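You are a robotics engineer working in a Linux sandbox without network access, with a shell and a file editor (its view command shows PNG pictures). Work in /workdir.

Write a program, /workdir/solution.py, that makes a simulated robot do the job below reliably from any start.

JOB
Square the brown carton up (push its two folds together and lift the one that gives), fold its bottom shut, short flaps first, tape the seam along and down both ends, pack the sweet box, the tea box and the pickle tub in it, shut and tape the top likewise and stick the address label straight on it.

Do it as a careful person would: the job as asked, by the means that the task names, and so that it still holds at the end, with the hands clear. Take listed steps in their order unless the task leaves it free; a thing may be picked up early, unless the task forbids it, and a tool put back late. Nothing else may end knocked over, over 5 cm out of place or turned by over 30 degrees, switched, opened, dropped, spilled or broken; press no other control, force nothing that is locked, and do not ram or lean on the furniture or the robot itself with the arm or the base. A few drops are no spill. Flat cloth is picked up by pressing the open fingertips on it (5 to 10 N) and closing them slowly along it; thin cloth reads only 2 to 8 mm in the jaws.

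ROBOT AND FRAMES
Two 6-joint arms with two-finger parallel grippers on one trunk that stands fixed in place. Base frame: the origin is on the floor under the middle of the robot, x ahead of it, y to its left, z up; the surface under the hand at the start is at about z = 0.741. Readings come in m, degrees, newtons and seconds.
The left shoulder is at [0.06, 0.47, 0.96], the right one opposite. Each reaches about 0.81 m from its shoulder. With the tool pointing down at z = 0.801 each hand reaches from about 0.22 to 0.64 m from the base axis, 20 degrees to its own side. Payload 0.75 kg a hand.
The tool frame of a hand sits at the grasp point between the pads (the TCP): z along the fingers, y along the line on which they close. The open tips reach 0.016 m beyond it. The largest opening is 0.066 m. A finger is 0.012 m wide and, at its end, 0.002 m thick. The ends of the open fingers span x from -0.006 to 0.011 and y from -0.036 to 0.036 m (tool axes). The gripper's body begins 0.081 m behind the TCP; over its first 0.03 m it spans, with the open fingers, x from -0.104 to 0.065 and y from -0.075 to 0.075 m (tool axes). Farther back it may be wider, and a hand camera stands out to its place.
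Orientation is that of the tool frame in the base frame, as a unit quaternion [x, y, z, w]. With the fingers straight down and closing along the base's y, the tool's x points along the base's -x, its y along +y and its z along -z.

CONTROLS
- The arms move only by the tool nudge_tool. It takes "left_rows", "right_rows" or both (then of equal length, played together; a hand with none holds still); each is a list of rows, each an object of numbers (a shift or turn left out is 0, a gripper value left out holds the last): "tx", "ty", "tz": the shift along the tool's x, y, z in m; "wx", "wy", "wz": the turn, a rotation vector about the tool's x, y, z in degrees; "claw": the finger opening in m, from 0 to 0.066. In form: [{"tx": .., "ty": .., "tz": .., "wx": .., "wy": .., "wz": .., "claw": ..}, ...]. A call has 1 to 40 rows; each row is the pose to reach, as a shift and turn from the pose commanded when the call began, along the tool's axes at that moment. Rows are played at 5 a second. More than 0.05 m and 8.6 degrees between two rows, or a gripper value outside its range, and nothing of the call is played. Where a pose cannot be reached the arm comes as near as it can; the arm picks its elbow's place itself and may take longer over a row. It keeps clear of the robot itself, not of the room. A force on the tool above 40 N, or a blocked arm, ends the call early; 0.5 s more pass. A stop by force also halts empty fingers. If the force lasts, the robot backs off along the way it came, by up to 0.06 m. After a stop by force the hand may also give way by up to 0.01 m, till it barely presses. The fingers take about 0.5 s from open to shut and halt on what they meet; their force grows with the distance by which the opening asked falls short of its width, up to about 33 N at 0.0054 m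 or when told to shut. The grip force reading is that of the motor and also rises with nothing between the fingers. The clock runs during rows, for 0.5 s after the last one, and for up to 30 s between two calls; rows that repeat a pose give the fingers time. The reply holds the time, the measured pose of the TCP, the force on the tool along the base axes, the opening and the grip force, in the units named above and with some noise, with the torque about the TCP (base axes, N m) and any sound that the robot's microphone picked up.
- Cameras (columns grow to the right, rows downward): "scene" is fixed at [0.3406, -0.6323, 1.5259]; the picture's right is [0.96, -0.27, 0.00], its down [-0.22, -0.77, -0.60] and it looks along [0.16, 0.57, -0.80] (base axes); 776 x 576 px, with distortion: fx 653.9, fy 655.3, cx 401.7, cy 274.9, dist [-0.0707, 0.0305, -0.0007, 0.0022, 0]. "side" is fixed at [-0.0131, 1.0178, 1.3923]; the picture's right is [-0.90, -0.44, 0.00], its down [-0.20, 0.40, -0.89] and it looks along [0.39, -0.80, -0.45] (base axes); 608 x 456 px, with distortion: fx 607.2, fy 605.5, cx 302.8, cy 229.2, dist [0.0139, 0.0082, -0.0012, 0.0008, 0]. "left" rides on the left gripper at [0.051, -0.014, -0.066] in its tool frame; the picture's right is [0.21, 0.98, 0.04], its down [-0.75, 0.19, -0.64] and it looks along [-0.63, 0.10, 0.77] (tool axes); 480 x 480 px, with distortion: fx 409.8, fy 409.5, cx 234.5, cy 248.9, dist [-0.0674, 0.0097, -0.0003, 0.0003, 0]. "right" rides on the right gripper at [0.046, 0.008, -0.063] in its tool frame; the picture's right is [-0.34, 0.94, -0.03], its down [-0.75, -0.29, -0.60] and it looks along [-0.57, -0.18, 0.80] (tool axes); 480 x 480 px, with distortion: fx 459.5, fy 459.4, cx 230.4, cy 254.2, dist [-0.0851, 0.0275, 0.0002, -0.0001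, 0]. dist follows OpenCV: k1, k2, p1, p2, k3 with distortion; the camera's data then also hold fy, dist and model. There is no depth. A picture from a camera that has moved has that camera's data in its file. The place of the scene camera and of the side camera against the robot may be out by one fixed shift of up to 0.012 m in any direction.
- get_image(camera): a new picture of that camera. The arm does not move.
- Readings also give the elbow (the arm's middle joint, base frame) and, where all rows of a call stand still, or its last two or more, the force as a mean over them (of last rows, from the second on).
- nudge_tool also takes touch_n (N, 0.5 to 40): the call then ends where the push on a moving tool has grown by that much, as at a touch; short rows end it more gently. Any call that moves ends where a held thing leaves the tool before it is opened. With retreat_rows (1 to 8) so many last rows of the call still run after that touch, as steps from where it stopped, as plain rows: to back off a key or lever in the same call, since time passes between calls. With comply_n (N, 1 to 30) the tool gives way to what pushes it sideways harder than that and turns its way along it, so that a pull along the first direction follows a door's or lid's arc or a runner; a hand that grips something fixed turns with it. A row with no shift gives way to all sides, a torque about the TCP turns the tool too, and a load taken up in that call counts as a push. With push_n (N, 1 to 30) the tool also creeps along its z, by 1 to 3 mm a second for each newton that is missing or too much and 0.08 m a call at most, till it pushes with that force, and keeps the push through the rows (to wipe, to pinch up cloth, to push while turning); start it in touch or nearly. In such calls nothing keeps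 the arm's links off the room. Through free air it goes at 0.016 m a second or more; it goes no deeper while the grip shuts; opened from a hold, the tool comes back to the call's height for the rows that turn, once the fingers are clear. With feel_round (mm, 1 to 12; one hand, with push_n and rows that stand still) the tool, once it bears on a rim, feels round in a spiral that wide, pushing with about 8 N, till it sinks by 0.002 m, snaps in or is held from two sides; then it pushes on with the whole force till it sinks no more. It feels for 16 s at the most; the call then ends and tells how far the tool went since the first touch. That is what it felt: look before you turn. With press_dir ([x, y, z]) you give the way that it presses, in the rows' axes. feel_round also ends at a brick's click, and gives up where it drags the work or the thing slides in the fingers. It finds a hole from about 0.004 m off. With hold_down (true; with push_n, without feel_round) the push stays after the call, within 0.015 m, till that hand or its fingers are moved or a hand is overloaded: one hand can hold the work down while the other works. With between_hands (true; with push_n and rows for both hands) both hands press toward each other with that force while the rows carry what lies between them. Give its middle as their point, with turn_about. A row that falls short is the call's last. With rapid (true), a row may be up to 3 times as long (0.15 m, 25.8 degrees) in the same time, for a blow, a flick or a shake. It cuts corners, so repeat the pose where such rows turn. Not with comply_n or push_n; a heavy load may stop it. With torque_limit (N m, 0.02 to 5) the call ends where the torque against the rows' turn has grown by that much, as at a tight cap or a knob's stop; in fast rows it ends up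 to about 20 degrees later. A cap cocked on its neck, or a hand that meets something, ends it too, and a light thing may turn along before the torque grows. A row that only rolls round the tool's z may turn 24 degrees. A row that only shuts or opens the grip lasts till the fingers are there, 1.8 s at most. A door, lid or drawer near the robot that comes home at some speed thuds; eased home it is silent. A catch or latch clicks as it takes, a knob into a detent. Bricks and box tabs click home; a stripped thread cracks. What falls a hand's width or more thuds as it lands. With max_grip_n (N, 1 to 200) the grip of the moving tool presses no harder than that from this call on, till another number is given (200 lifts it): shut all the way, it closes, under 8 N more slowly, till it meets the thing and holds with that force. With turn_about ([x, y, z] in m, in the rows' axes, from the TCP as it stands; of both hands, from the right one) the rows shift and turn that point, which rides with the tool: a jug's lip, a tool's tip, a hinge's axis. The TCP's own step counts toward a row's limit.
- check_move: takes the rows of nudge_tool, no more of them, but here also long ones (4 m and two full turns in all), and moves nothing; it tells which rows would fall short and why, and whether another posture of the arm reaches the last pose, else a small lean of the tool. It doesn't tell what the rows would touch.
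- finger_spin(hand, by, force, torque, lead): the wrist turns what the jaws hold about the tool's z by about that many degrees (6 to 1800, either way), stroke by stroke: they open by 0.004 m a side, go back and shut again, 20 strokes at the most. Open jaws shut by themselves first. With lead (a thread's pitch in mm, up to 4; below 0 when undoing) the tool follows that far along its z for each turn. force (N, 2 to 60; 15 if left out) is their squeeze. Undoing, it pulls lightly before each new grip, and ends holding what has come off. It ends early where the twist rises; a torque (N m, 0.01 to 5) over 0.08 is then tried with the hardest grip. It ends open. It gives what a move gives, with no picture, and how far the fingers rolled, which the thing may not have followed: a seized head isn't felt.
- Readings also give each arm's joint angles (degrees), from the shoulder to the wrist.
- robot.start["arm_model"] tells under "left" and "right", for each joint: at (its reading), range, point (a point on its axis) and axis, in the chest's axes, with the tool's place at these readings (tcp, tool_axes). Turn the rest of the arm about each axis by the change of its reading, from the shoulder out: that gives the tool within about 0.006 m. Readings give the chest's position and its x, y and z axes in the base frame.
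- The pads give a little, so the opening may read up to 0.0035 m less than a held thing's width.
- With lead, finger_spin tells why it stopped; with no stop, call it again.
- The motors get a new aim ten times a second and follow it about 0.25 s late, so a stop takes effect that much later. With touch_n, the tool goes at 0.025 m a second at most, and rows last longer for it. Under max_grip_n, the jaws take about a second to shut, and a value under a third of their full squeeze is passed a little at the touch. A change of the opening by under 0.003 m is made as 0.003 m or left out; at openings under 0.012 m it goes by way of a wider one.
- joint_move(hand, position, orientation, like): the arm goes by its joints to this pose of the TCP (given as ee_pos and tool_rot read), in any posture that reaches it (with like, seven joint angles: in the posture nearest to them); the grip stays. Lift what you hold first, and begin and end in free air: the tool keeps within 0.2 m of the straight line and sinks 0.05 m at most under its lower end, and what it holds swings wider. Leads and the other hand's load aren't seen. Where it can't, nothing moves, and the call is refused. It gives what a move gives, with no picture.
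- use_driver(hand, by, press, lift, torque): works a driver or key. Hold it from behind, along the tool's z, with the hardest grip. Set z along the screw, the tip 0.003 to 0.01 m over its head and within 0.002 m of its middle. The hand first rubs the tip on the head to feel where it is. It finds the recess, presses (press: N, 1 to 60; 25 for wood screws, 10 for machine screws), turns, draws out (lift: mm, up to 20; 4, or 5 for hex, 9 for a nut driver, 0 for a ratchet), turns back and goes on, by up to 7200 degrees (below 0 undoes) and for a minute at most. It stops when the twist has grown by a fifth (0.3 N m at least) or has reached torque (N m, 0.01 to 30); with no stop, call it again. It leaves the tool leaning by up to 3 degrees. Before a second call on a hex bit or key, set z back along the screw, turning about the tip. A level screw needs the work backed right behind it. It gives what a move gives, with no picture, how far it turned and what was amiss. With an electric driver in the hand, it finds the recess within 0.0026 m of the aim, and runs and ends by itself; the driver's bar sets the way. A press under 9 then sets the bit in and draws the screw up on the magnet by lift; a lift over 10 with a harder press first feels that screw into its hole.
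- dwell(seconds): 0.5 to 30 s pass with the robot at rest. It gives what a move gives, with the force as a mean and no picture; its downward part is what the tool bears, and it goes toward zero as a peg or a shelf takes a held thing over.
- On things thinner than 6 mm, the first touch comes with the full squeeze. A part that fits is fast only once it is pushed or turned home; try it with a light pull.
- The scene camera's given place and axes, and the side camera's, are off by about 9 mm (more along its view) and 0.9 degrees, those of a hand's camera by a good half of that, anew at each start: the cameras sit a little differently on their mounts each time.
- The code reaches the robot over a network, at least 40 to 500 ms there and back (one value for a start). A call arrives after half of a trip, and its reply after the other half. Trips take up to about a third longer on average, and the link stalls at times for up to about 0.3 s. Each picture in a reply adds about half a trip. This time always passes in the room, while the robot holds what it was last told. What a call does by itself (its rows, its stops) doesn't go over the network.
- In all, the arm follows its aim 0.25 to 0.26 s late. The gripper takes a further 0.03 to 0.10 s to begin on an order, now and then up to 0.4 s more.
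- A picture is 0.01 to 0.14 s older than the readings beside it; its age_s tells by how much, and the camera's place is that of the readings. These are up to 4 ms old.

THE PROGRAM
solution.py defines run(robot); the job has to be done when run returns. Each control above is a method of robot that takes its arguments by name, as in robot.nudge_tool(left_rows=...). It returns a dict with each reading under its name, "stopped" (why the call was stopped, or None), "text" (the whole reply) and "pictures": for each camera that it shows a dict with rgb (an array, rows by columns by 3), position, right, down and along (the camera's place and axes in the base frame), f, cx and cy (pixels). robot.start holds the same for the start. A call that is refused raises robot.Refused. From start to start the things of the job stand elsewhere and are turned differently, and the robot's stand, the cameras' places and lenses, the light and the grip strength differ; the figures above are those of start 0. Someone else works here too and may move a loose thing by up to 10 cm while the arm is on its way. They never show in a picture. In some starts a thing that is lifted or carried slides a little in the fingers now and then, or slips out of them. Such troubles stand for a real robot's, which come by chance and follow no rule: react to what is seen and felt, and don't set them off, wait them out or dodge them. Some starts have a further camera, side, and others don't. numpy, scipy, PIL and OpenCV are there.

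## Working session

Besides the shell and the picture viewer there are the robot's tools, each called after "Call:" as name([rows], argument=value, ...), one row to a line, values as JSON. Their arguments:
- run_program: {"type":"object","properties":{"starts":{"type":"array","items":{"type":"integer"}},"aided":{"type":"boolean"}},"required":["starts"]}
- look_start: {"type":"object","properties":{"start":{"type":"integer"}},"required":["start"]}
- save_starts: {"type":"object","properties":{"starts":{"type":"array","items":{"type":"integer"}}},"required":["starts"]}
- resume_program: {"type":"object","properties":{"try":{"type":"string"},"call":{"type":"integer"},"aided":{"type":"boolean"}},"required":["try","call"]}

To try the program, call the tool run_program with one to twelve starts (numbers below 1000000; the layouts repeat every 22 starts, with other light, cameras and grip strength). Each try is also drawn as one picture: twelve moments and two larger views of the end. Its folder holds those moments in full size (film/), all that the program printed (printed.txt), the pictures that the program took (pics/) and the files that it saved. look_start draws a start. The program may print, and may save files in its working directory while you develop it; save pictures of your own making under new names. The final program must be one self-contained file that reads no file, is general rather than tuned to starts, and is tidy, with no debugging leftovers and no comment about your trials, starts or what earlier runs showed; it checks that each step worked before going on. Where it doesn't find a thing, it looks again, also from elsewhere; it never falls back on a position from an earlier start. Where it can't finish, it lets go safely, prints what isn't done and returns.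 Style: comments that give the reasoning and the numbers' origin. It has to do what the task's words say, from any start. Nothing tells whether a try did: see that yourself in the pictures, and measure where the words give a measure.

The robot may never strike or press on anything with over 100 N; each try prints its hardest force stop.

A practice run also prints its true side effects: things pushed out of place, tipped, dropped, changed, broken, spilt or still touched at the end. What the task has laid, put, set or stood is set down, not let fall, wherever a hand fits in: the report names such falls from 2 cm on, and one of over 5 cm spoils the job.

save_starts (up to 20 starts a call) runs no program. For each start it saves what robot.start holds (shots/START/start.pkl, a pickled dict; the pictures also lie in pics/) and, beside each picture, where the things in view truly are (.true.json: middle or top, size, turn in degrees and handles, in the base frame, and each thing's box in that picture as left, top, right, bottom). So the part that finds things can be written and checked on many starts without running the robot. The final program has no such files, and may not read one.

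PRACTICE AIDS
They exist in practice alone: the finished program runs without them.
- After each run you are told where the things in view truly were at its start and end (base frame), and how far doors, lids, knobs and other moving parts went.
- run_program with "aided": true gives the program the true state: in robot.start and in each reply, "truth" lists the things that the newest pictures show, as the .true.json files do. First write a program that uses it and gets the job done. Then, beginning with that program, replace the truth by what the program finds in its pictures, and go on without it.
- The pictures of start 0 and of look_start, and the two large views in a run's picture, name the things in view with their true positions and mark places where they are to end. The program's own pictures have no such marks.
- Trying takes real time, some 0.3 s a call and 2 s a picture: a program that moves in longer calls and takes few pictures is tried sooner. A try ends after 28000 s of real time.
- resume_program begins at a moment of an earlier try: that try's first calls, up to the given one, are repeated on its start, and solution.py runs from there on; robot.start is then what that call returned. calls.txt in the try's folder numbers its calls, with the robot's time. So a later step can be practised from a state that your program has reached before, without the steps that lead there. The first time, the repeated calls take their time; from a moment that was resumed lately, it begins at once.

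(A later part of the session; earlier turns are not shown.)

Call:
run_program(starts=[400,401,402,403,404,405,406,407,408,409,410,411])

```text
start 400: the program ran to its end; ended at 1129 s after 644 calls; force stops 0; side effects: none; picture: runs/100_start400/film.png
truly, at the start (base frame, m): brown carton middle [0.538, -0.137, 0.746], turned -122.0 degrees; sweet box middle [0.375, 0.117, 0.762], turned -48.0 degrees; brown carton inside top [0.5, -0.113, 0.823], turned -122.0 degrees; tea box middle [0.613, 0.035, 0.764], turned 155.0 degrees; pickle tub middle [0.493, 0.08, 0.766], turned 138.0 degrees; address label middle [0.533, 0.231, 0.82], turned -112.0 degrees; brown carton back bottom flap middle [0.383, -0.217, 0.755], turned to 0.0 degrees (shut 90.0, open 0.0); brown carton right bottom flap middle [0.37, -0.245, 0.749], turned to -0.0 degrees (shut 90.0, open 0.0); brown carton front bottom flap middle [0.462, -0.09, 0.746], turned to 0.0 degrees (shut 90.0, open 0.0); brown carton left bottom flap middle [0.482, -0.066, 0.753], turned to 0.0 degrees (shut 90.0, open 0.0); brown carton back wall middle [0.458, -0.264, 0.755], turned to 178.0 degrees (shut 90.0, open 0.0); brown carton right wall middle [0.442, -0.29, 0.749], turned to 2.0 degrees (shut 90.0, open 0.0); brown carton left wall middle [0.554, -0.111, 0.753], turned to 2.0 degrees (shut 90.0, open 0.0); brown carton back top flap middle [0.534, -0.311, 0.755], turned to 0.0 degrees (shut 90.0, open 0.0); brown carton right top flap middle [0.514, -0.335, 0.749], turned to -0.0 degrees (shut 90.0, open 0.0); brown carton front top flap middle [0.613, -0.184, 0.746], turned to 0.0 degrees (shut 90.0, open 0.0)
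truly, at the end (base frame, m): brown carton middle [0.417, -0.109, 0.797], turned 146.0 degrees; sweet box middle [0.505, -0.095, 0.769], turned -124.0 degrees; brown carton inside top [0.46, -0.046, 0.752], turned 146.0 degrees; tea box middle [0.381, -0.025, 0.771], turned -122.0 degrees; pickle tub middle [0.444, -0.065, 0.769], turned -160.0 degrees; address label middle [0.479, -0.019, 0.849], turned -124.0 degrees
truly, parts that move: brown carton back bottom flap turns from 90 (shut) to 0 (open) degrees: 0 at the start, -14 to 90.7 on the way, 90 at the end; brown carton right bottom flap turns from 90 (shut) to 0 (open) degrees: -0 at the start, -0 to 103.1 on the way, 89.7 at the end; brown carton front bottom flap turns from 90 (shut) to 0 (open) degrees: 0 at the start, -1.3 to 90.4 on the way, 90 at the end; brown carton left bottom flap turns from 90 (shut) to 0 (open) degrees: 0 at the start, -0.7 to 116.9 on the way, 89.7 at the end; brown carton back wall turns from 90 (shut) to 0 (open) degrees: 178 at the start, 45 to 178 on the way, 91.9 at the end; brown carton right wall turns from 90 (shut) to 0 (open) degrees: 2 at the start, 2 to 135 on the way, 88.1 at the end; brown carton left wall turns from 90 (shut) to 0 (open) degrees: 2 at the start, 2 to 135 on the way, 88.1 at the end; brown carton back top flap turns from 90 (shut) to 0 (open) degrees: 0 at the start, -88.6 to 90.7 on the way, 90.3 at the end
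The carton is packed, taped and labelled.

start 401: the program ran to its end; ended at 1052 s after 625 calls; force stops 0; side effects: none; picture: runs/100_start401/film.png
truly, at the start (base frame, m): brown carton middle [0.46, -0.073, 0.741], turned -63.0 degrees; sweet box middle [0.355, 0.15, 0.758], turned 68.0 degrees; brown carton inside top [0.42, -0.093, 0.818], turned -63.0 degrees; tea box middle [0.459, 0.303, 0.76], turned 101.0 degrees; pickle tub middle [0.37, 0.286, 0.76], turned 48.0 degrees; address label middle [0.635, 0.13, 0.815], turned -61.0 degrees; brown carton left bottom flap middle [0.371, -0.085, 0.748], turned to 0.0 degrees (shut 90.0, open 0.0); brown carton front bottom flap middle [0.381, -0.113, 0.741], turned to 0.0 degrees (shut 90.0, open 0.0); brown carton left wall middle [0.446, -0.046, 0.748], turned to 2.0 degrees (shut 90.0, open 0.0); brown carton left top flap middle [0.522, -0.007, 0.748], turned to 0.0 degrees (shut 90.0, open 0.0); label feeder middle [0.658, 0.143, 0.777], turned -61.0 degrees; brown carton front top flap middle [0.539, -0.032, 0.741], turned to 0.0 degrees (shut 90.0, open 0.0); brown carton back bottom flap middle [0.449, -0.247, 0.75], turned to 0.0 degrees (shut 90.0, open 0.0); brown carton right bottom flap middle [0.467, -0.272, 0.744], turned to -0.0 degrees (shut 90.0, open 0.0); brown carton back wall middle [0.528, -0.206, 0.75], turned to 178.0 degrees (shut 90.0, open 0.0); roti cloth middle [0.501, 0.525, 0.758], its own corners [[0.505, 0.568, 0.74], [0.532, 0.504, 0.74], [0.44, 0.454, 0.742], [0.46, 0.57, 0.77]], 17% lying open
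truly, at the end (base frame, m): brown carton middle [0.397, -0.108, 0.792], turned 157.0 degrees; sweet box middle [0.483, -0.084, 0.765], turned 70.0 degrees; brown carton inside top [0.428, -0.038, 0.747], turned 157.0 degrees; tea box middle [0.349, -0.019, 0.768], turned 67.0 degrees; pickle tub middle [0.412, -0.07, 0.763], turned 51.0 degrees; address label middle [0.445, -0.006, 0.845], turned -110.0 degrees
truly, parts that move: brown carton left bottom flap turns from 90 (shut) to 0 (open) degrees: 0 at the start, 0 to 116.6 on the way, 89.7 at the end; brown carton front bottom flap turns from 90 (shut) to 0 (open) degrees: 0 at the start, -1 to 90.3 on the way, 90 at the end; brown carton left wall turns from 90 (shut) to 0 (open) degrees: 2 at the start, 2 to 135 on the way, 88.4 at the end; brown carton left top flap turns from 90 (shut) to 0 (open) degrees: 0 at the start, -1.4 to 103.9 on the way, 90 at the end; brown carton front top flap turns from 90 (shut) to 0 (open) degrees: 0 at the start, -89.6 to 90.4 on the way, 90.2 at the end; brown carton back bottom flap turns from 90 (shut) to 0 (open) degrees: 0 at the start, -22.7 to 90.9 on the way, 90 at the end; brown carton right bottom flap turns from 90 (shut) to 0 (open) degrees: -0 at the start, -0 to 103.7 on the way, 89.7 at the end; brown carton back wall turns from 90 (shut) to 0 (open) degrees: 178 at the start, 45 to 178 on the way, 91.6 at the end
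The carton is packed, taped and labelled.

start 402: the program ran to its end; ended at 1207 s after 743 calls; force stops 0; side effects: none; picture: runs/100_start402/film.png
truly, at the start (base frame, m): brown carton middle [0.528, -0.147, 0.746], turned -73.0 degrees; sweet box middle [0.396, 0.002, 0.763], turned 3.0 degrees; brown carton inside top [0.485, -0.16, 0.823], turned -73.0 degrees; tea box middle [0.412, 0.262, 0.765], turned -173.0 degrees; pickle tub middle [0.303, 0.136, 0.767], turned -161.0 degrees; address label middle [0.582, 0.144, 0.82], turned -110.0 degrees; brown carton front bottom flap middle [0.443, -0.173, 0.746], turned to 0.0 degrees (shut 90.0, open 0.0); brown carton left bottom flap middle [0.438, -0.143, 0.753], turned to 0.0 degrees (shut 90.0, open 0.0); brown carton back bottom flap middle [0.487, -0.316, 0.755], turned to 0.0 degrees (shut 90.0, open 0.0); brown carton left wall middle [0.519, -0.118, 0.753], turned to 2.0 degrees (shut 90.0, open 0.0); brown carton right bottom flap middle [0.499, -0.344, 0.749], turned to -0.0 degrees (shut 90.0, open 0.0); brown carton back wall middle [0.571, -0.29, 0.755], turned to 178.0 degrees (shut 90.0, open 0.0); brown carton right wall middle [0.58, -0.319, 0.749], turned to 2.0 degrees (shut 90.0, open 0.0); brown carton left top flap middle [0.6, -0.093, 0.753], turned to 0.0 degrees (shut 90.0, open 0.0); brown carton front top flap middle [0.613, -0.121, 0.746], turned to 0.0 degrees (shut 90.0, open 0.0); label feeder middle [0.606, 0.135, 0.782], turned -110.0 degrees
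truly, at the end (base frame, m): brown carton middle [0.373, -0.101, 0.797], turned 157.0 degrees; sweet box middle [0.465, -0.067, 0.77], turned -107.0 degrees; brown carton inside top [0.403, -0.03, 0.752], turned 157.0 degrees; tea box middle [0.324, -0.028, 0.772], turned 68.0 degrees; pickle tub middle [0.391, -0.065, 0.77], turned 161.0 degrees; address label middle [0.418, 0.001, 0.85], turned -111.0 degrees; roti cloth middle [0.409, 0.44, 0.763], its own corners [[0.406, 0.484, 0.745], [0.443, 0.425, 0.745], [0.359, 0.362, 0.747], [0.361, 0.479, 0.775]], 17% lying open
truly, parts that move: brown carton front bottom flap turns from 90 (shut) to 0 (open) degrees: 0 at the start, -1.5 to 90.3 on the way, 90 at the end; brown carton left bottom flap turns from 90 (shut) to 0 (open) degrees: 0 at the start, -0.7 to 115.6 on the way, 89.7 at the end; brown carton back bottom flap turns from 90 (shut) to 0 (open) degrees: 0 at the start, -13.8 to 90.8 on the way, 90 at the end; brown carton left wall turns from 90 (shut) to 0 (open) degrees: 2 at the start, 2 to 135 on the way, 88.5 at the end; brown carton right bottom flap turns from 90 (shut) to 0 (open) degrees: -0 at the start, -0.1 to 102.1 on the way, 89.7 at the end; brown carton back wall turns from 90 (shut) to 0 (open) degrees: 178 at the start, 45 to 178 on the way, 91.5 at the end; brown carton right wall turns from 90 (shut) to 0 (open) degrees: 2 at the start, 2 to 135 on the way, 88.5 at the end; brown carton left top flap turns from 90 (shut) to 0 (open) degrees: 0 at the start, -1.4 to 107 on the way, 89.7 at the end
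the tape gun slipped out of the hand; trying again
The carton is packed, taped and labelled.

start 403: the program ran to its end; ended at 1322 s after 675 calls; force stops 0; side effects: none; picture: runs/100_start403/film.png
truly, at the start (base frame, m): brown carton middle [0.36, -0.242, 0.747], turned -69.0 degrees; sweet box middle [0.501, -0.094, 0.763], turned 16.0 degrees; brown carton inside top [0.318, -0.257, 0.823], turned -69.0 degrees; tea box middle [0.351, 0.102, 0.765], turned -169.0 degrees; pickle tub middle [0.323, 0.022, 0.767], turned -96.0 degrees; address label middle [0.506, 0.092, 0.82], turned -59.0 degrees; label feeder middle [0.529, 0.106, 0.782], turned -59.0 degrees; brown carton left top flap middle [0.429, -0.183, 0.753], turned to 0.0 degrees (shut 90.0, open 0.0); brown carton left wall middle [0.349, -0.213, 0.753], turned to 2.0 degrees (shut 90.0, open 0.0); brown carton back wall middle [0.414, -0.382, 0.756], turned to 178.0 degrees (shut 90.0, open 0.0); brown carton back bottom flap middle [0.331, -0.413, 0.756], turned to 0.0 degrees (shut 90.0, open 0.0); brown carton front top flap middle [0.443, -0.21, 0.747], turned to 0.0 degrees (shut 90.0, open 0.0); brown carton right wall middle [0.424, -0.41, 0.749], turned to 2.0 degrees (shut 90.0, open 0.0); brown carton right bottom flap middle [0.345, -0.44, 0.749], turned to -0.0 degrees (shut 90.0, open 0.0); brown carton left bottom flap middle [0.27, -0.244, 0.753], turned to 0.0 degrees (shut 90.0, open 0.0); brown carton back top flap middle [0.497, -0.35, 0.756], turned to 0.0 degrees (shut 90.0, open 0.0)
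truly, at the end (base frame, m): brown carton middle [0.343, -0.146, 0.797], turned 152.0 degrees; sweet box middle [0.437, -0.12, 0.771], turned 63.0 degrees; brown carton inside top [0.379, -0.078, 0.753], turned 152.0 degrees; tea box middle [0.308, -0.058, 0.773], turned -119.0 degrees; pickle tub middle [0.362, -0.112, 0.77], turned -120.0 degrees; address label middle [0.397, -0.05, 0.85], turned -115.0 degrees; roti cloth middle [0.437, 0.401, 0.764], its own corners [[0.441, 0.444, 0.746], [0.469, 0.381, 0.746], [0.377, 0.33, 0.748], [0.395, 0.445, 0.776]], 17% lying open; red tape gun middle [0.443, -0.595, 0.774], turned 10.0 degrees
truly, parts that move: brown carton left top flap turns from 90 (shut) to 0 (open) degrees: 0 at the start, -1.4 to 102.3 on the way, 90 at the end; brown carton left wall turns from 90 (shut) to 0 (open) degrees: 2 at the start, 2 to 135 on the way, 87.5 at the end; brown carton back wall turns from 90 (shut) to 0 (open) degrees: 178 at the start, 45 to 178 on the way, 92.5 at the end; brown carton back bottom flap turns from 90 (shut) to 0 (open) degrees: 0 at the start, -17.7 to 90.7 on the way, 90 at the end; brown carton front top flap turns from 90 (shut) to 0 (open) degrees: 0 at the start, -85.8 to 90.4 on the way, 90.2 at the end; brown carton right wall turns from 90 (shut) to 0 (open) degrees: 2 at the start, 2 to 135 on the way, 87.5 at the end; brown carton right bottom flap turns from 90 (shut) to 0 (open) degrees: -0 at the start, -0 to 102.5 on the way, 89.7 at the end; brown carton left bottom flap turns from 90 (shut) to 0 (open) degrees: 0 at the start, 0 to 116.2 on the way, 89.7 at the end
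The carton is packed, taped and labelled.

start 404: the program ran to its end; ended at 1054 s after 460 calls; force stops 0; side effects: none; picture: runs/100_start404/film.png
truly, at the start (base frame, m): brown carton middle [0.351, -0.248, 0.743], turned -106.0 degrees; sweet box middle [0.34, 0.116, 0.759], turned 96.0 degrees; brown carton inside top [0.308, -0.235, 0.82], turned -106.0 degrees; tea box middle [0.413, 0.008, 0.761], turned 146.0 degrees; pickle tub middle [0.288, -0.042, 0.764], turned -104.0 degrees; address label middle [0.539, -0.07, 0.817], turned -96.0 degrees; brown carton left bottom flap middle [0.278, -0.195, 0.75], turned to 0.0 degrees (shut 90.0, open 0.0); brown carton front bottom flap middle [0.266, -0.223, 0.743], turned to 0.0 degrees (shut 90.0, open 0.0); brown carton left wall middle [0.359, -0.219, 0.75], turned to 2.0 degrees (shut 90.0, open 0.0); leaflet middle [0.577, -0.415, 0.874], turned -99.0 degrees; brown carton back top flap middle [0.395, -0.416, 0.752], turned to 0.0 degrees (shut 90.0, open 0.0); brown carton back wall middle [0.31, -0.392, 0.752], turned to 178.0 degrees (shut 90.0, open 0.0); label feeder middle [0.565, -0.073, 0.779], turned -96.0 degrees; brown carton right top flap middle [0.383, -0.444, 0.746], turned to -0.0 degrees (shut 90.0, open 0.0); brown carton front top flap middle [0.436, -0.272, 0.743], turned to 0.0 degrees (shut 90.0, open 0.0); brown carton left top flap middle [0.441, -0.242, 0.75], turned to 0.0 degrees (shut 90.0, open 0.0)
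truly, at the end (base frame, m): brown carton middle [0.285, -0.102, 0.862], turned 14.0 degrees; sweet box middle [0.332, 0.364, 0.759], turned 16.0 degrees; brown carton inside top [0.266, -0.03, 0.91], turned 14.0 degrees; tea box middle [0.584, 0.134, 0.761], turned 147.0 degrees; pickle tub middle [0.668, 0.306, 0.764], turned -37.0 degrees; address label middle [0.539, -0.07, 0.817], turned -96.0 degrees; brown carton front bottom flap middle [0.285, -0.108, 0.951], turned to -3.3 degrees (shut 90.0, open 0.0); leaflet middle [0.578, -0.415, 0.874], turned -99.0 degrees
truly, parts that move: brown carton left bottom flap turns from 90 (shut) to 0 (open) degrees: 0 at the start, -1 to 13 on the way, 2.4 at the end; brown carton front bottom flap turns from 90 (shut) to 0 (open) degrees: 0 at the start, -10.5 to 1.1 on the way, -3.3 at the end; brown carton left wall turns from 90 (shut) to 0 (open) degrees: 2 at the start, 2 to 135 on the way, 69.9 at the end; brown carton back top flap turns from 90 (shut) to 0 (open) degrees: 0 at the start, -9.1 to 0.5 on the way, -3 at the end; brown carton back wall turns from 90 (shut) to 0 (open) degrees: 178 at the start, 45 to 178 on the way, 110.1 at the end; brown carton right top flap turns from 90 (shut) to 0 (open) degrees: -0 at the start, -1.5 to 1.4 on the way, 1.2 at the end; brown carton front top flap turns from 90 (shut) to 0 (open) degrees: 0 at the start, -55.1 to 1.2 on the way, -29.6 at the end; brown carton left top flap turns from 90 (shut) to 0 (open) degrees: 0 at the start, -0.1 to 0.8 on the way, 0.8 at the end
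Trouble with shutting the bottom: the carton is not to be seen as it should be
Trouble with shutting the bottom: the carton is not to be seen as it should be
Trouble with shutting the bottom: the carton is not to be seen as it should be
Trouble with shutting the bottom: the carton is not to be seen as it should be
Not done: shutting the bottom, taping the bottom, seeing that there is still room, turning the carton over, spreading its top flaps, packing the sweet box, packing the tea box, packing the pickle tub, setting it in place again, shutting the top, taping the top, sticking the label on

start 405: the program ran to its end; ended at 1068 s after 639 calls; force stops 0; side effects: none; picture: runs/100_start405/film.png
truly, at the start (base frame, m): brown carton middle [0.508, -0.109, 0.735], turned -87.0 degrees; sweet box middle [0.395, 0.14, 0.751], turned 94.0 degrees; brown carton inside top [0.464, -0.112, 0.811], turned -87.0 degrees; tea box middle [0.48, 0.126, 0.753], turned 64.0 degrees; pickle tub middle [0.46, 0.28, 0.755], turned -17.0 degrees; address label middle [0.644, 0.198, 0.808], turned -82.0 degrees; brown carton back bottom flap middle [0.428, -0.264, 0.744], turned to 0.0 degrees (shut 90.0, open 0.0); brown carton front bottom flap middle [0.42, -0.114, 0.735], turned to 0.0 degrees (shut 90.0, open 0.0); brown carton left bottom flap middle [0.422, -0.084, 0.741], turned to 0.0 degrees (shut 90.0, open 0.0); brown carton right bottom flap middle [0.433, -0.293, 0.737], turned to -0.0 degrees (shut 90.0, open 0.0); brown carton back wall middle [0.517, -0.259, 0.744], turned to 178.0 degrees (shut 90.0, open 0.0); brown carton left wall middle [0.507, -0.079, 0.741], turned to 2.0 degrees (shut 90.0, open 0.0); brown carton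 right wall middle [0.518, -0.289, 0.737], turned to 2.0 degrees (shut 90.0, open 0.0); brown carton left top flap middle [0.592, -0.074, 0.741], turned to 0.0 degrees (shut 90.0, open 0.0); brown carton back top flap middle [0.605, -0.254, 0.744], turned to 0.0 degrees (shut 90.0, open 0.0); brown carton front top flap middle [0.597, -0.104, 0.735], turned to 0.0 degrees (shut 90.0, open 0.0)
truly, at the end (base frame, m): brown carton middle [0.406, -0.113, 0.785], turned 146.0 degrees; sweet box middle [0.494, -0.101, 0.758], turned 58.0 degrees; brown carton inside top [0.449, -0.05, 0.741], turned 146.0 degrees; tea box middle [0.373, -0.031, 0.76], turned 59.0 degrees; pickle tub middle [0.428, -0.077, 0.758], turned -64.0 degrees; address label middle [0.467, -0.023, 0.838], turned -124.0 degrees
truly, parts that move: brown carton back bottom flap turns from 90 (shut) to 0 (open) degrees: 0 at the start, -21.7 to 90.7 on the way, 90 at the end; brown carton front bottom flap turns from 90 (shut) to 0 (open) degrees: 0 at the start, -1 to 90.4 on the way, 90 at the end; brown carton left bottom flap turns from 90 (shut) to 0 (open) degrees: 0 at the start, -1 to 116.2 on the way, 89.7 at the end; brown carton right bottom flap turns from 90 (shut) to 0 (open) degrees: -0 at the start, -0 to 102.3 on the way, 89.7 at the end; brown carton back wall turns from 90 (shut) to 0 (open) degrees: 178 at the start, 45 to 178 on the way, 92.6 at the end; brown carton left wall turns from 90 (shut) to 0 (open) degrees: 2 at the start, 2 to 135 on the way, 87.4 at the end; brown carton right wall turns from 90 (shut) to 0 (open) degrees: 2 at the start, 2 to 135 on the way, 87.4 at the end; brown carton left top flap turns from 90 (shut) to 0 (open) degrees: 0 at the start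, -1.4 to 105.1 on the way, 90 at the end
The carton is packed, taped and labelled.

start 406: the program ran to its end; ended at 1161 s after 644 calls; force stops 0; side effects: none; picture: runs/100_start406/film.png
truly, at the start (base frame, m): brown carton middle [0.44, -0.124, 0.75], turned -70.0 degrees; sweet box middle [0.347, 0.195, 0.767], turned 82.0 degrees; brown carton inside top [0.398, -0.139, 0.826], turned -70.0 degrees; tea box middle [0.506, 0.201, 0.769], turned -98.0 degrees; pickle tub middle [0.495, 0.109, 0.769], turned -91.0 degrees; address label middle [0.652, 0.166, 0.823], turned -78.0 degrees; brown carton left bottom flap middle [0.35, -0.125, 0.756], turned to 0.0 degrees (shut 90.0, open 0.0); brown carton front bottom flap middle [0.356, -0.154, 0.75], turned to 0.0 degrees (shut 90.0, open 0.0); brown carton left wall middle [0.43, -0.096, 0.756], turned to 2.0 degrees (shut 90.0, open 0.0); brown carton back bottom flap middle [0.407, -0.295, 0.759], turned to 0.0 degrees (shut 90.0, open 0.0); brown carton back wall middle [0.491, -0.265, 0.759], turned to 178.0 degrees (shut 90.0, open 0.0); brown carton right bottom flap middle [0.421, -0.322, 0.752], turned to -0.0 degrees (shut 90.0, open 0.0); brown carton left top flap middle [0.51, -0.067, 0.756], turned to 0.0 degrees (shut 90.0, open 0.0); brown carton front top flap middle [0.524, -0.094, 0.75], turned to 0.0 degrees (shut 90.0, open 0.0); brown carton right wall middle [0.501, -0.293, 0.752], turned to 2.0 degrees (shut 90.0, open 0.0); brown carton back top flap middle [0.575, -0.235, 0.759], turned to 0.0 degrees (shut 90.0, open 0.0)
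truly, at the end (base frame, m): brown carton middle [0.415, -0.104, 0.8], turned 148.0 degrees; sweet box middle [0.506, -0.093, 0.774], turned 59.0 degrees; brown carton inside top [0.456, -0.039, 0.756], turned 148.0 degrees; tea box middle [0.377, -0.021, 0.776], turned -120.0 degrees; pickle tub middle [0.437, -0.07, 0.773], turned -178.0 degrees; address label middle [0.476, -0.013, 0.853], turned -122.0 degrees; roti cloth middle [0.454, 0.511, 0.767], its own corners [[0.451, 0.555, 0.749], [0.489, 0.497, 0.749], [0.406, 0.432, 0.751], [0.406, 0.549, 0.779]], 17% lying open
truly, parts that move: brown carton left bottom flap turns from 90 (shut) to 0 (open) degrees: 0 at the start, 0 to 116.4 on the way, 89.7 at the end; brown carton front bottom flap turns from 90 (shut) to 0 (open) degrees: 0 at the start, -0.8 to 90.4 on the way, 90 at the end; brown carton left wall turns from 90 (shut) to 0 (open) degrees: 2 at the start, 2 to 135 on the way, 88.3 at the end; brown carton back bottom flap turns from 90 (shut) to 0 (open) degrees: 0 at the start, -17.8 to 90.9 on the way, 90 at the end; brown carton back wall turns from 90 (shut) to 0 (open) degrees: 178 at the start, 45 to 178 on the way, 91.7 at the end; brown carton right bottom flap turns from 90 (shut) to 0 (open) degrees: -0 at the start, -0 to 102.6 on the way, 89.7 at the end; brown carton left top flap turns from 90 (shut) to 0 (open) degrees: 0 at the start, -1.4 to 107.4 on the way, 90 at the end; brown carton front top flap turns from 90 (shut) to 0 (open) degrees: 0 at the start, -89.9 to 90.4 on the way, 90.2 at the end
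The carton is packed, taped and labelled.

start 407: the program ran to its end; ended at 1236 s after 753 calls; force stops 0; side effects: none; picture: runs/100_start407/film.png
truly, at the start (base frame, m): brown carton middle [0.301, -0.249, 0.745], turned -80.0 degrees; sweet box middle [0.328, 0.031, 0.76], turned -95.0 degrees; brown carton inside top [0.258, -0.256, 0.821], turned -80.0 degrees; tea box middle [0.39, -0.083, 0.762], turned -127.0 degrees; pickle tub middle [0.402, 0.139, 0.764], turned 158.0 degrees; address label middle [0.588, -0.056, 0.818], turned -94.0 degrees; leaflet middle [0.679, -0.404, 0.876], turned -109.0 degrees; brown carton right top flap middle [0.416, -0.412, 0.747], turned to -0.0 degrees (shut 90.0, open 0.0); brown carton back top flap middle [0.414, -0.381, 0.754], turned to 0.0 degrees (shut 90.0, open 0.0); brown carton back wall middle [0.327, -0.396, 0.754], turned to 178.0 degrees (shut 90.0, open 0.0); red tape gun middle [0.311, -0.605, 0.772], turned -43.0 degrees; brown carton left wall middle [0.296, -0.219, 0.751], turned to 2.0 degrees (shut 90.0, open 0.0); brown carton left top flap middle [0.38, -0.205, 0.751], turned to 0.0 degrees (shut 90.0, open 0.0); brown carton left bottom flap middle [0.213, -0.233, 0.751], turned to 0.0 degrees (shut 90.0, open 0.0); brown carton back bottom flap middle [0.239, -0.411, 0.754], turned to 0.0 degrees (shut 90.0, open 0.0); brown carton front top flap middle [0.389, -0.234, 0.745], turned to 0.0 degrees (shut 90.0, open 0.0)
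truly, at the end (base frame, m): brown carton middle [0.341, -0.158, 0.795], turned 137.0 degrees; sweet box middle [0.433, -0.158, 0.767], turned 47.0 degrees; tea box middle [0.325, -0.064, 0.769], turned -134.0 degrees; pickle tub middle [0.368, -0.128, 0.768], turned 74.0 degrees; address label middle [0.419, -0.084, 0.848], turned -134.0 degrees; red tape gun middle [0.32, -0.607, 0.772], turned -42.0 degrees
truly, parts that move: brown carton right top flap turns from 90 (shut) to 0 (open) degrees: -0 at the start, -0 to 116.4 on the way, 90 at the end; brown carton back top flap turns from 90 (shut) to 0 (open) degrees: 0 at the start, -90.5 to 90.8 on the way, 90.3 at the end; brown carton back wall turns from 90 (shut) to 0 (open) degrees: 178 at the start, 45 to 178 on the way, 92 at the end; brown carton left wall turns from 90 (shut) to 0 (open) degrees: 2 at the start, 2 to 135 on the way, 88 at the end; brown carton left top flap turns from 90 (shut) to 0 (open) degrees: 0 at the start, -1.5 to 104.8 on the way, 90 at the end; brown carton left bottom flap turns from 90 (shut) to 0 (open) degrees: 0 at the start, 0 to 115.4 on the way, 89.7 at the end; brown carton back bottom flap turns from 90 (shut) to 0 (open) degrees: 0 at the start, -32.6 to 91 on the way, 90 at the end; brown carton front top flap turns from 90 (shut) to 0 (open) degrees: 0 at the start, -90.1 to 90.4 on the way, 90.2 at the end
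The carton is packed, taped and labelled.

start 408: the program ran to its end; ended at 1159 s after 670 calls; force stops 1, the hardest at 43 N; side effects: none; picture: runs/100_start408/film.png
truly, at the start (base frame, m): brown carton middle [0.521, -0.136, 0.739], turned -100.0 degrees; sweet box middle [0.503, 0.224, 0.755], turned 170.0 degrees; brown carton inside top [0.477, -0.128, 0.816], turned -100.0 degrees; tea box middle [0.677, 0.255, 0.757], turned -166.0 degrees; pickle tub middle [0.443, 0.086, 0.758], turned -101.0 degrees; address label middle [0.617, 0.14, 0.813], turned -81.0 degrees; brown carton left bottom flap middle [0.443, -0.092, 0.746], turned to 0.0 degrees (shut 90.0, open 0.0); brown carton front bottom flap middle [0.434, -0.121, 0.739], turned to 0.0 degrees (shut 90.0, open 0.0); brown carton back bottom flap middle [0.409, -0.269, 0.748], turned to 0.0 degrees (shut 90.0, open 0.0); brown carton right bottom flap middle [0.407, -0.299, 0.742], turned to -0.0 degrees (shut 90.0, open 0.0); brown carton left wall middle [0.526, -0.106, 0.746], turned to 2.0 degrees (shut 90.0, open 0.0); brown carton back wall middle [0.496, -0.284, 0.748], turned to 178.0 degrees (shut 90.0, open 0.0); brown carton right wall middle [0.491, -0.314, 0.742], turned to 2.0 degrees (shut 90.0, open 0.0); label feeder middle [0.643, 0.144, 0.775], turned -81.0 degrees; brown carton left top flap middle [0.61, -0.121, 0.746], turned to 0.0 degrees (shut 90.0, open 0.0); brown carton front top flap middle [0.609, -0.151, 0.739], turned to 0.0 degrees (shut 90.0, open 0.0)
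truly, at the end (base frame, m): brown carton middle [0.419, -0.103, 0.79], turned 147.0 degrees; sweet box middle [0.507, -0.087, 0.762], turned 58.0 degrees; brown carton inside top [0.461, -0.038, 0.745], turned 147.0 degrees; tea box middle [0.381, -0.028, 0.764], turned -120.0 degrees; pickle tub middle [0.441, -0.064, 0.761], turned -69.0 degrees; address label middle [0.484, -0.01, 0.843], turned -122.0 degrees
truly, parts that move: brown carton left bottom flap turns from 90 (shut) to 0 (open) degrees: 0 at the start, 0 to 116.8 on the way, 89.7 at the end; brown carton front bottom flap turns from 90 (shut) to 0 (open) degrees: 0 at the start, -0.8 to 90.3 on the way, 90 at the end; brown carton back bottom flap turns from 90 (shut) to 0 (open) degrees: 0 at the start, -23.3 to 90.9 on the way, 90 at the end; brown carton right bottom flap turns from 90 (shut) to 0 (open) degrees: -0 at the start, -0 to 104.1 on the way, 89.7 at the end; brown carton left wall turns from 90 (shut) to 0 (open) degrees: 2 at the start, 2 to 135 on the way, 88.2 at the end; brown carton back wall turns from 90 (shut) to 0 (open) degrees: 178 at the start, 45 to 178 on the way, 91.8 at the end; brown carton right wall turns from 90 (shut) to 0 (open) degrees: 2 at the start, 2 to 135 on the way, 88.2 at the end; brown carton left top flap turns from 90 (shut) to 0 (open) degrees: 0 at the start, -1.5 to 104.2 on the way, 90 at the end
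the fingers came down on the pickle tub; trying again
The carton is packed, taped and labelled.

start 409: the program ran to its end; ended at 1085 s after 651 calls; force stops 0; side effects: none; picture: runs/100_start409/film.png
truly, at the start (base frame, m): brown carton middle [0.505, -0.108, 0.742], turned -94.0 degrees; sweet box middle [0.43, 0.238, 0.759], turned 173.0 degrees; brown carton inside top [0.461, -0.105, 0.819], turned -94.0 degrees; tea box middle [0.557, 0.237, 0.761], turned 132.0 degrees; pickle tub middle [0.412, 0.088, 0.762], turned -8.0 degrees; address label middle [0.638, 0.138, 0.816], turned -94.0 degrees; brown carton left bottom flap middle [0.423, -0.072, 0.749], turned to 0.0 degrees (shut 90.0, open 0.0); brown carton front bottom flap middle [0.416, -0.102, 0.742], turned to 0.0 degrees (shut 90.0, open 0.0); brown carton back bottom flap middle [0.406, -0.251, 0.751], turned to 0.0 degrees (shut 90.0, open 0.0); brown carton left wall middle [0.507, -0.078, 0.749], turned to 2.0 degrees (shut 90.0, open 0.0); brown carton right bottom flap middle [0.407, -0.282, 0.745], turned to -0.0 degrees (shut 90.0, open 0.0); brown carton back wall middle [0.494, -0.258, 0.751], turned to 178.0 degrees (shut 90.0, open 0.0); brown carton right wall middle [0.492, -0.288, 0.745], turned to 2.0 degrees (shut 90.0, open 0.0); brown carton left top flap middle [0.592, -0.084, 0.749], turned to 0.0 degrees (shut 90.0, open 0.0); brown carton front top flap middle [0.594, -0.115, 0.742], turned to 0.0 degrees (shut 90.0, open 0.0); brown carton back top flap middle [0.583, -0.264, 0.751], turned to 0.0 degrees (shut 90.0, open 0.0)
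truly, at the end (base frame, m): brown carton middle [0.418, -0.107, 0.793], turned 156.0 degrees; sweet box middle [0.504, -0.083, 0.766], turned -114.0 degrees; brown carton inside top [0.45, -0.037, 0.748], turned 156.0 degrees; tea box middle [0.368, -0.029, 0.768], turned 68.0 degrees; pickle tub middle [0.434, -0.07, 0.765], turned -68.0 degrees; address label middle [0.463, -0.008, 0.845], turned -113.0 degrees
truly, parts that move: brown carton left bottom flap turns from 90 (shut) to 0 (open) degrees: 0 at the start, -0.4 to 117.7 on the way, 89.7 at the end; brown carton front bottom flap turns from 90 (shut) to 0 (open) degrees: 0 at the start, -0.9 to 90.4 on the way, 90 at the end; brown carton back bottom flap turns from 90 (shut) to 0 (open) degrees: 0 at the start, -13.9 to 90.8 on the way, 90 at the end; brown carton left wall turns from 90 (shut) to 0 (open) degrees: 2 at the start, 2 to 135 on the way, 87.6 at the end; brown carton right bottom flap turns from 90 (shut) to 0 (open) degrees: -0 at the start, -0 to 102.8 on the way, 89.7 at the end; brown carton back wall turns from 90 (shut) to 0 (open) degrees: 178 at the start, 45 to 178 on the way, 92.3 at the end; brown carton right wall turns from 90 (shut) to 0 (open) degrees: 2 at the start, 2 to 135 on the way, 87.6 at the end; brown carton left top flap turns from 90 (shut) to 0 (open) degrees: 0 at the start, -1.4 to 105.6 on the way, 90 at the end
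the pickle tub slipped out of the hand; trying again
The carton is packed, taped and labelled.

start 410: the program ran to its end; ended at 1040 s after 639 calls; force stops 0; side effects: none; picture: runs/100_start410/film.png
truly, at the start (base frame, m): brown carton middle [0.468, -0.073, 0.74], turned -71.0 degrees; sweet box middle [0.409, 0.272, 0.756], turned -59.0 degrees; brown carton inside top [0.426, -0.087, 0.817], turned -71.0 degrees; tea box middle [0.335, 0.145, 0.758], turned 60.0 degrees; pickle tub middle [0.299, -0.058, 0.761], turned -98.0 degrees; address label middle [0.572, 0.173, 0.813], turned -74.0 degrees; brown carton front bottom flap middle [0.384, -0.101, 0.74], turned to 0.0 degrees (shut 90.0, open 0.0); brown carton left bottom flap middle [0.378, -0.071, 0.746], turned to 0.0 degrees (shut 90.0, open 0.0); brown carton back bottom flap middle [0.432, -0.243, 0.749], turned to 0.0 degrees (shut 90.0, open 0.0); brown carton left wall middle [0.459, -0.044, 0.746], turned to 2.0 degrees (shut 90.0, open 0.0); brown carton back wall middle [0.516, -0.215, 0.749], turned to 178.0 degrees (shut 90.0, open 0.0); brown carton right bottom flap middle [0.445, -0.27, 0.743], turned to -0.0 degrees (shut 90.0, open 0.0); brown carton right wall middle [0.525, -0.244, 0.743], turned to 2.0 degrees (shut 90.0, open 0.0); brown carton left top flap middle [0.539, -0.017, 0.746], turned to 0.0 degrees (shut 90.0, open 0.0); brown carton front top flap middle [0.552, -0.045, 0.74], turned to 0.0 degrees (shut 90.0, open 0.0); brown carton back top flap middle [0.6, -0.187, 0.749], turned to 0.0 degrees (shut 90.0, open 0.0)
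truly, at the end (base frame, m): brown carton middle [0.367, -0.11, 0.791], turned 155.0 degrees; sweet box middle [0.46, -0.079, 0.763], turned -113.0 degrees; brown carton inside top [0.399, -0.041, 0.746], turned 155.0 degrees; tea box middle [0.323, -0.036, 0.765], turned 68.0 degrees; pickle tub middle [0.386, -0.076, 0.764], turned -82.0 degrees; address label middle [0.415, -0.012, 0.844], turned -115.0 degrees; roti cloth middle [0.438, 0.481, 0.757], its own corners [[0.44, 0.525, 0.739], [0.471, 0.463, 0.739], [0.381, 0.408, 0.741], [0.395, 0.524, 0.769]], 17% lying open
truly, parts that move: brown carton front bottom flap turns from 90 (shut) to 0 (open) degrees: 0 at the start, -1.3 to 90.4 on the way, 90 at the end; brown carton left bottom flap turns from 90 (shut) to 0 (open) degrees: 0 at the start, 0 to 116.5 on the way, 89.7 at the end; brown carton back bottom flap turns from 90 (shut) to 0 (open) degrees: 0 at the start, -22.5 to 91 on the way, 90 at the end; brown carton left wall turns from 90 (shut) to 0 (open) degrees: 2 at the start, 2 to 135 on the way, 89 at the end; brown carton back wall turns from 90 (shut) to 0 (open) degrees: 178 at the start, 45 to 178 on the way, 91 at the end; brown carton right bottom flap turns from 90 (shut) to 0 (open) degrees: -0 at the start, -0 to 102.1 on the way, 89.7 at the end; brown carton right wall turns from 90 (shut) to 0 (open) degrees: 2 at the start, 2 to 135 on the way, 89 at the end; brown carton left top flap turns from 90 (shut) to 0 (open) degrees: 0 at the start, -1.4 to 104.4 on the way, 90 at the end
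The carton is packed, taped and labelled.

start 411: the program ran to its end; ended at 1117 s after 655 calls; force stops 0; side effects: none; picture: runs/100_start411/film.png
truly, at the start (base frame, m): brown carton middle [0.351, -0.145, 0.735], turned -84.0 degrees; sweet box middle [0.375, 0.042, 0.752], turned -143.0 degrees; brown carton inside top [0.307, -0.15, 0.811], turned -84.0 degrees; tea box middle [0.327, 0.159, 0.754], turned -35.0 degrees; pickle tub middle [0.533, 0.236, 0.754], turned 150.0 degrees; address label middle [0.486, 0.126, 0.808], turned -105.0 degrees; brown carton back wall middle [0.367, -0.295, 0.744], turned to 178.0 degrees (shut 90.0, open 0.0); brown carton back top flap middle [0.455, -0.285, 0.744], turned to 0.0 degrees (shut 90.0, open 0.0); brown carton right wall middle [0.37, -0.325, 0.737], turned to 2.0 degrees (shut 90.0, open 0.0); brown carton right top flap middle [0.455, -0.316, 0.737], turned to -0.0 degrees (shut 90.0, open 0.0); brown carton back bottom flap middle [0.279, -0.304, 0.744], turned to 0.0 degrees (shut 90.0, open 0.0); brown carton front top flap middle [0.44, -0.136, 0.735], turned to 0.0 degrees (shut 90.0, open 0.0); brown carton left wall middle [0.348, -0.115, 0.741], turned to 2.0 degrees (shut 90.0, open 0.0); brown carton right bottom flap middle [0.286, -0.333, 0.737], turned to -0.0 degrees (shut 90.0, open 0.0); brown carton left top flap middle [0.433, -0.107, 0.741], turned to 0.0 degrees (shut 90.0, open 0.0); brown carton front bottom flap middle [0.263, -0.155, 0.735], turned to 0.0 degrees (shut 90.0, open 0.0)
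truly, at the end (base frame, m): brown carton middle [0.354, -0.121, 0.785], turned 151.0 degrees; sweet box middle [0.447, -0.105, 0.759], turned -117.0 degrees; brown carton inside top [0.391, -0.053, 0.741], turned 151.0 degrees; tea box middle [0.314, -0.029, 0.761], turned -117.0 degrees; pickle tub middle [0.373, -0.087, 0.757], turned 117.0 degrees; address label middle [0.41, -0.026, 0.838], turned -118.0 degrees; red tape gun middle [0.446, -0.488, 0.762], turned 21.0 degrees
truly, parts that move: brown carton back wall turns from 90 (shut) to 0 (open) degrees: 178 at the start, 45 to 178 on the way, 92.2 at the end; brown carton back top flap turns from 90 (shut) to 0 (open) degrees: 0 at the start, -88.1 to 90.6 on the way, 90.3 at the end; brown carton right wall turns from 90 (shut) to 0 (open) degrees: 2 at the start, 2 to 135 on the way, 87.8 at the end; brown carton right top flap turns from 90 (shut) to 0 (open) degrees: -0 at the start, -0.4 to 115 on the way, 90 at the end; brown carton back bottom flap turns from 90 (shut) to 0 (open) degrees: 0 at the start, -24.2 to 90.8 on the way, 90 at the end; brown carton front top flap turns from 90 (shut) to 0 (open) degrees: 0 at the start, -88 to 90.4 on the way, 90.2 at the end; brown carton left wall turns from 90 (shut) to 0 (open) degrees: 2 at the start, 2 to 135 on the way, 87.8 at the end; brown carton right bottom flap turns from 90 (shut) to 0 (open) degrees: -0 at the start, -0 to 101.9 on the way, 89.7 at the end
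The carton is packed, taped and labelled.
```

```bash
cd /workdir; ls runs/100_start400 runs/100_start400/film; ls runs/100_start400/pics | grep png | tail -14; ls runs/100_start404/pics | grep png | tr '\n' ' '; cat mont.py; tail -32 runs/100_start400/calls.txt | cut -c1-120
```

```text
runs/100_start400:
calls.txt
film
film.png
pics
printed.txt
solution.py

runs/100_start400/film:
00_0s.png
01_31s.png
02_99s.png
03_178s.png
04_246s.png
05_347s.png
06_496s.png
07_582s.png
08_688s.png
09_833s.png
10_1039s.png
11_1129s.png
566_scene.png
577_right.png
578_scene.png
582_right.png
585_right.png
595_left.png
633_right.png
637_left.png
638_scene.png
641_left.png
644_right.png
647_left.png
648_scene.png
684_right.png
000_left.png 000_right.png 000_scene.png 000_side.png 001_scene.png 002_scene.png 006_left.png 009_right.png 010_scene.png 015_right.png 021_right.png 026_right.png 031_right.png 036_right.png 041_right.png 045_right.png 046_scene.png 051_left.png 054_left.png 058_left.png 062_left.png 067_left.png 071_left.png 072_scene.png 077_left.png 081_left.png 084_left.png 088_right.png 089_scene.png 105_right.png 106_scene.png 109_right.png 110_scene.png 113_right.png 114_scene.png 117_right.png 118_scene.png 133_right.png 134_scene.png 135_scene.png 138_left.png 141_left.png 144_left.png 160_scene.png 163_left.png 166_left.png 181_scene.png 184_left.png 187_left.png 202_scene.png 215_right.png 216_scene.png 234_left.png 237_right.png 238_scene.png 250_right.png 251_scene.png 269_left.png 272_right.png 273_scene.png 288_left.png 294_right.png 295_scene.png 316_left.png 317_scene.png 328_left.png 329_scene.png 332_left.png 333_scene.png 338_left.png 343_right.png 344_scene.png 355_left.png 359_right.png 360_scene.png 380_left.png 381_scene.png 384_left.png 385_scene.png 388_left.png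 389_scene.png 399_left.png 402_right.png 403_scene.png 406_left.png 409_right.png 410_scene.png 413_left.png 416_right.png 418_scene.png 423_left.png 427_right.png 428_scene.png 431_left.png 434_right.png 435_scene.png 438_left.png 441_right.png 442_scene.png 447_left.png 450_right.png 451_scene.png 454_left.png 457_right.png 458_scene.png 461_left.png 464_right.png 465_scene.png 470_right.png 471_scene.png 474_right.png 475_scene.png 488_right.png 489_scene.png 492_right.png 493_scene.png import sys,glob
from PIL import Image, ImageDraw
def mont(files,out,cols=4,w=480):
    ims=[Image.open(f).convert('RGB') for f in files]
    ims=[i.resize((w,int(i.height*w/i.width)),Image.LANCZOS) for i in ims]
    h=max(i.height for i in ims); rows=(len(ims)+cols-1)//cols
    W=Image.new('RGB',(min(cols,len(ims))*w,rows*h))
    for k,(i,f) in enumerate(zip(ims,files)):
        ImageDraw.Draw(i).text((3,3),f.split('/')[-1],fill=(255,255,0)); W.paste(i,((k%cols)*w,(k//cols)*h))
    W.save(out)
if __name__=='__main__':
    mont(sys.argv[4:],sys.argv[1],int(sys.argv[2]),int(sys.argv[3]))
607 1070.2 s nudge_tool
608 1071.9 s nudge_tool
609 1073.0 s nudge_tool
610 1074.7 s nudge_tool
611 1077.4 s nudge_tool
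612 1079.1 s nudge_tool
613 1081.1 s joint_move
614 1082.7 s joint_move
615 1083.9 s joint_move
616 1085.0 s nudge_tool
617 1089.7 s nudge_tool
618 1091.4 s nudge_tool
619 1093.9 s joint_move
620 1096.7 s nudge_tool
621 1098.2 s nudge_tool
622 1100.7 s nudge_tool
623 1102.2 s nudge_tool
624 1104.2 s joint_move
625 1106.3 s joint_move
626 1108.1 s nudge_tool
627 1109.1 s joint_move
628 1112.1 s nudge_tool
629 1113.9 s nudge_tool
630 1115.1 s joint_move
631 1118.0 s nudge_tool
632 1119.9 s nudge_tool
633 1122.4 s nudge_tool
634 1124.2 s joint_move
635 1125.3 s dwell
636 1125.6 s get_image
637 1126.5 s joint_move
638 1128.5 s joint_move
```

View /workdir/runs/100_start404/film.png

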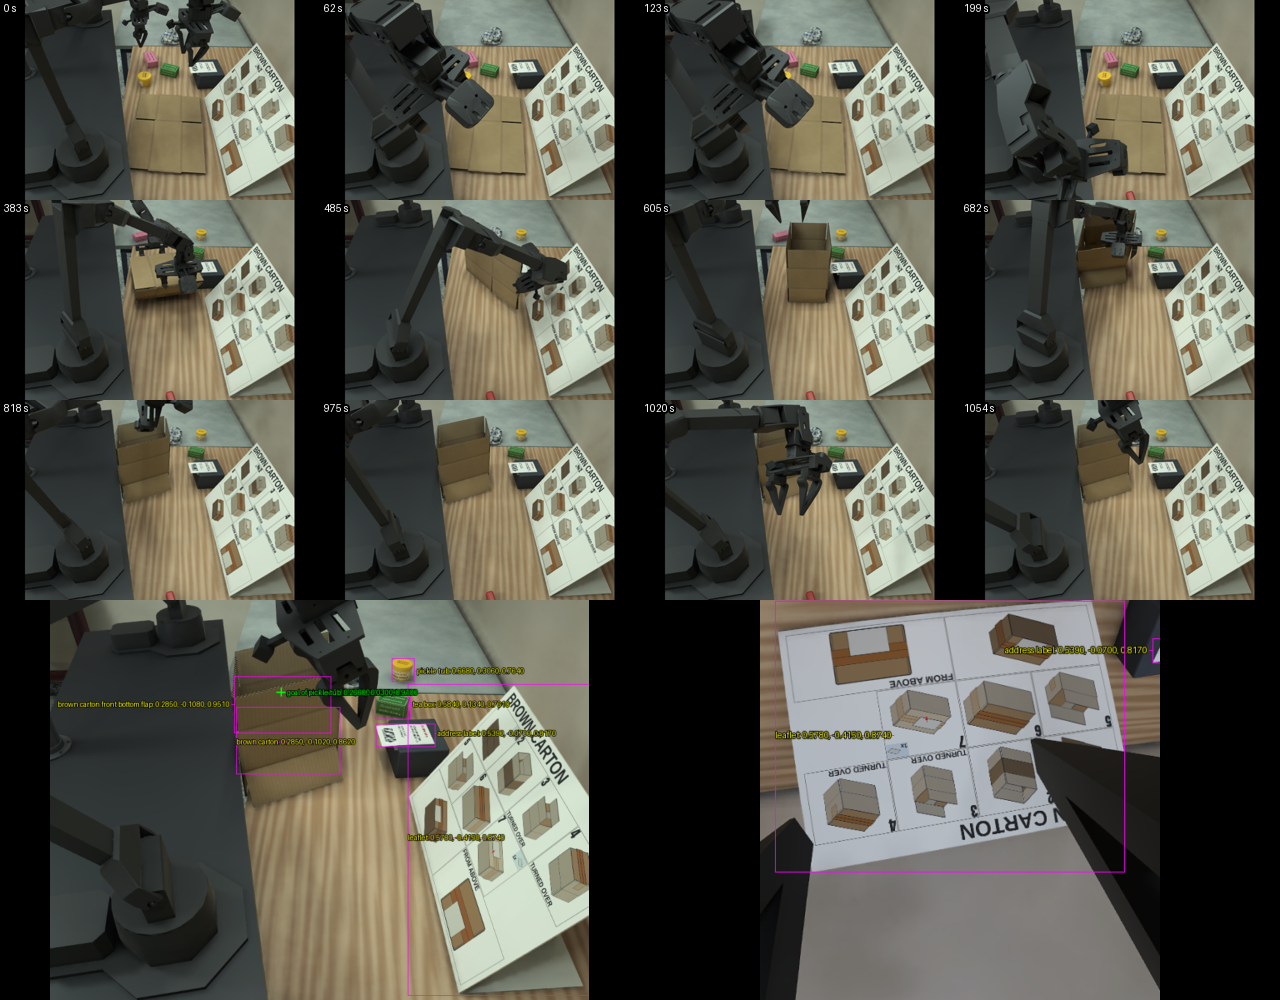

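```bash
cd /workdir && P=runs/100_start404/pics; python3 mont.py v/a.png 4 380 $P/316_left.png $P/317_scene.png $P/328_left.png $P/329_scene.png $P/332_left.png $P/333_scene.png $P/338_left.png $P/344_scene.png $P/343_right.png $P/355_left.png $P/360_scene.png $P/381_scene.png
```

```text
(no output)
```

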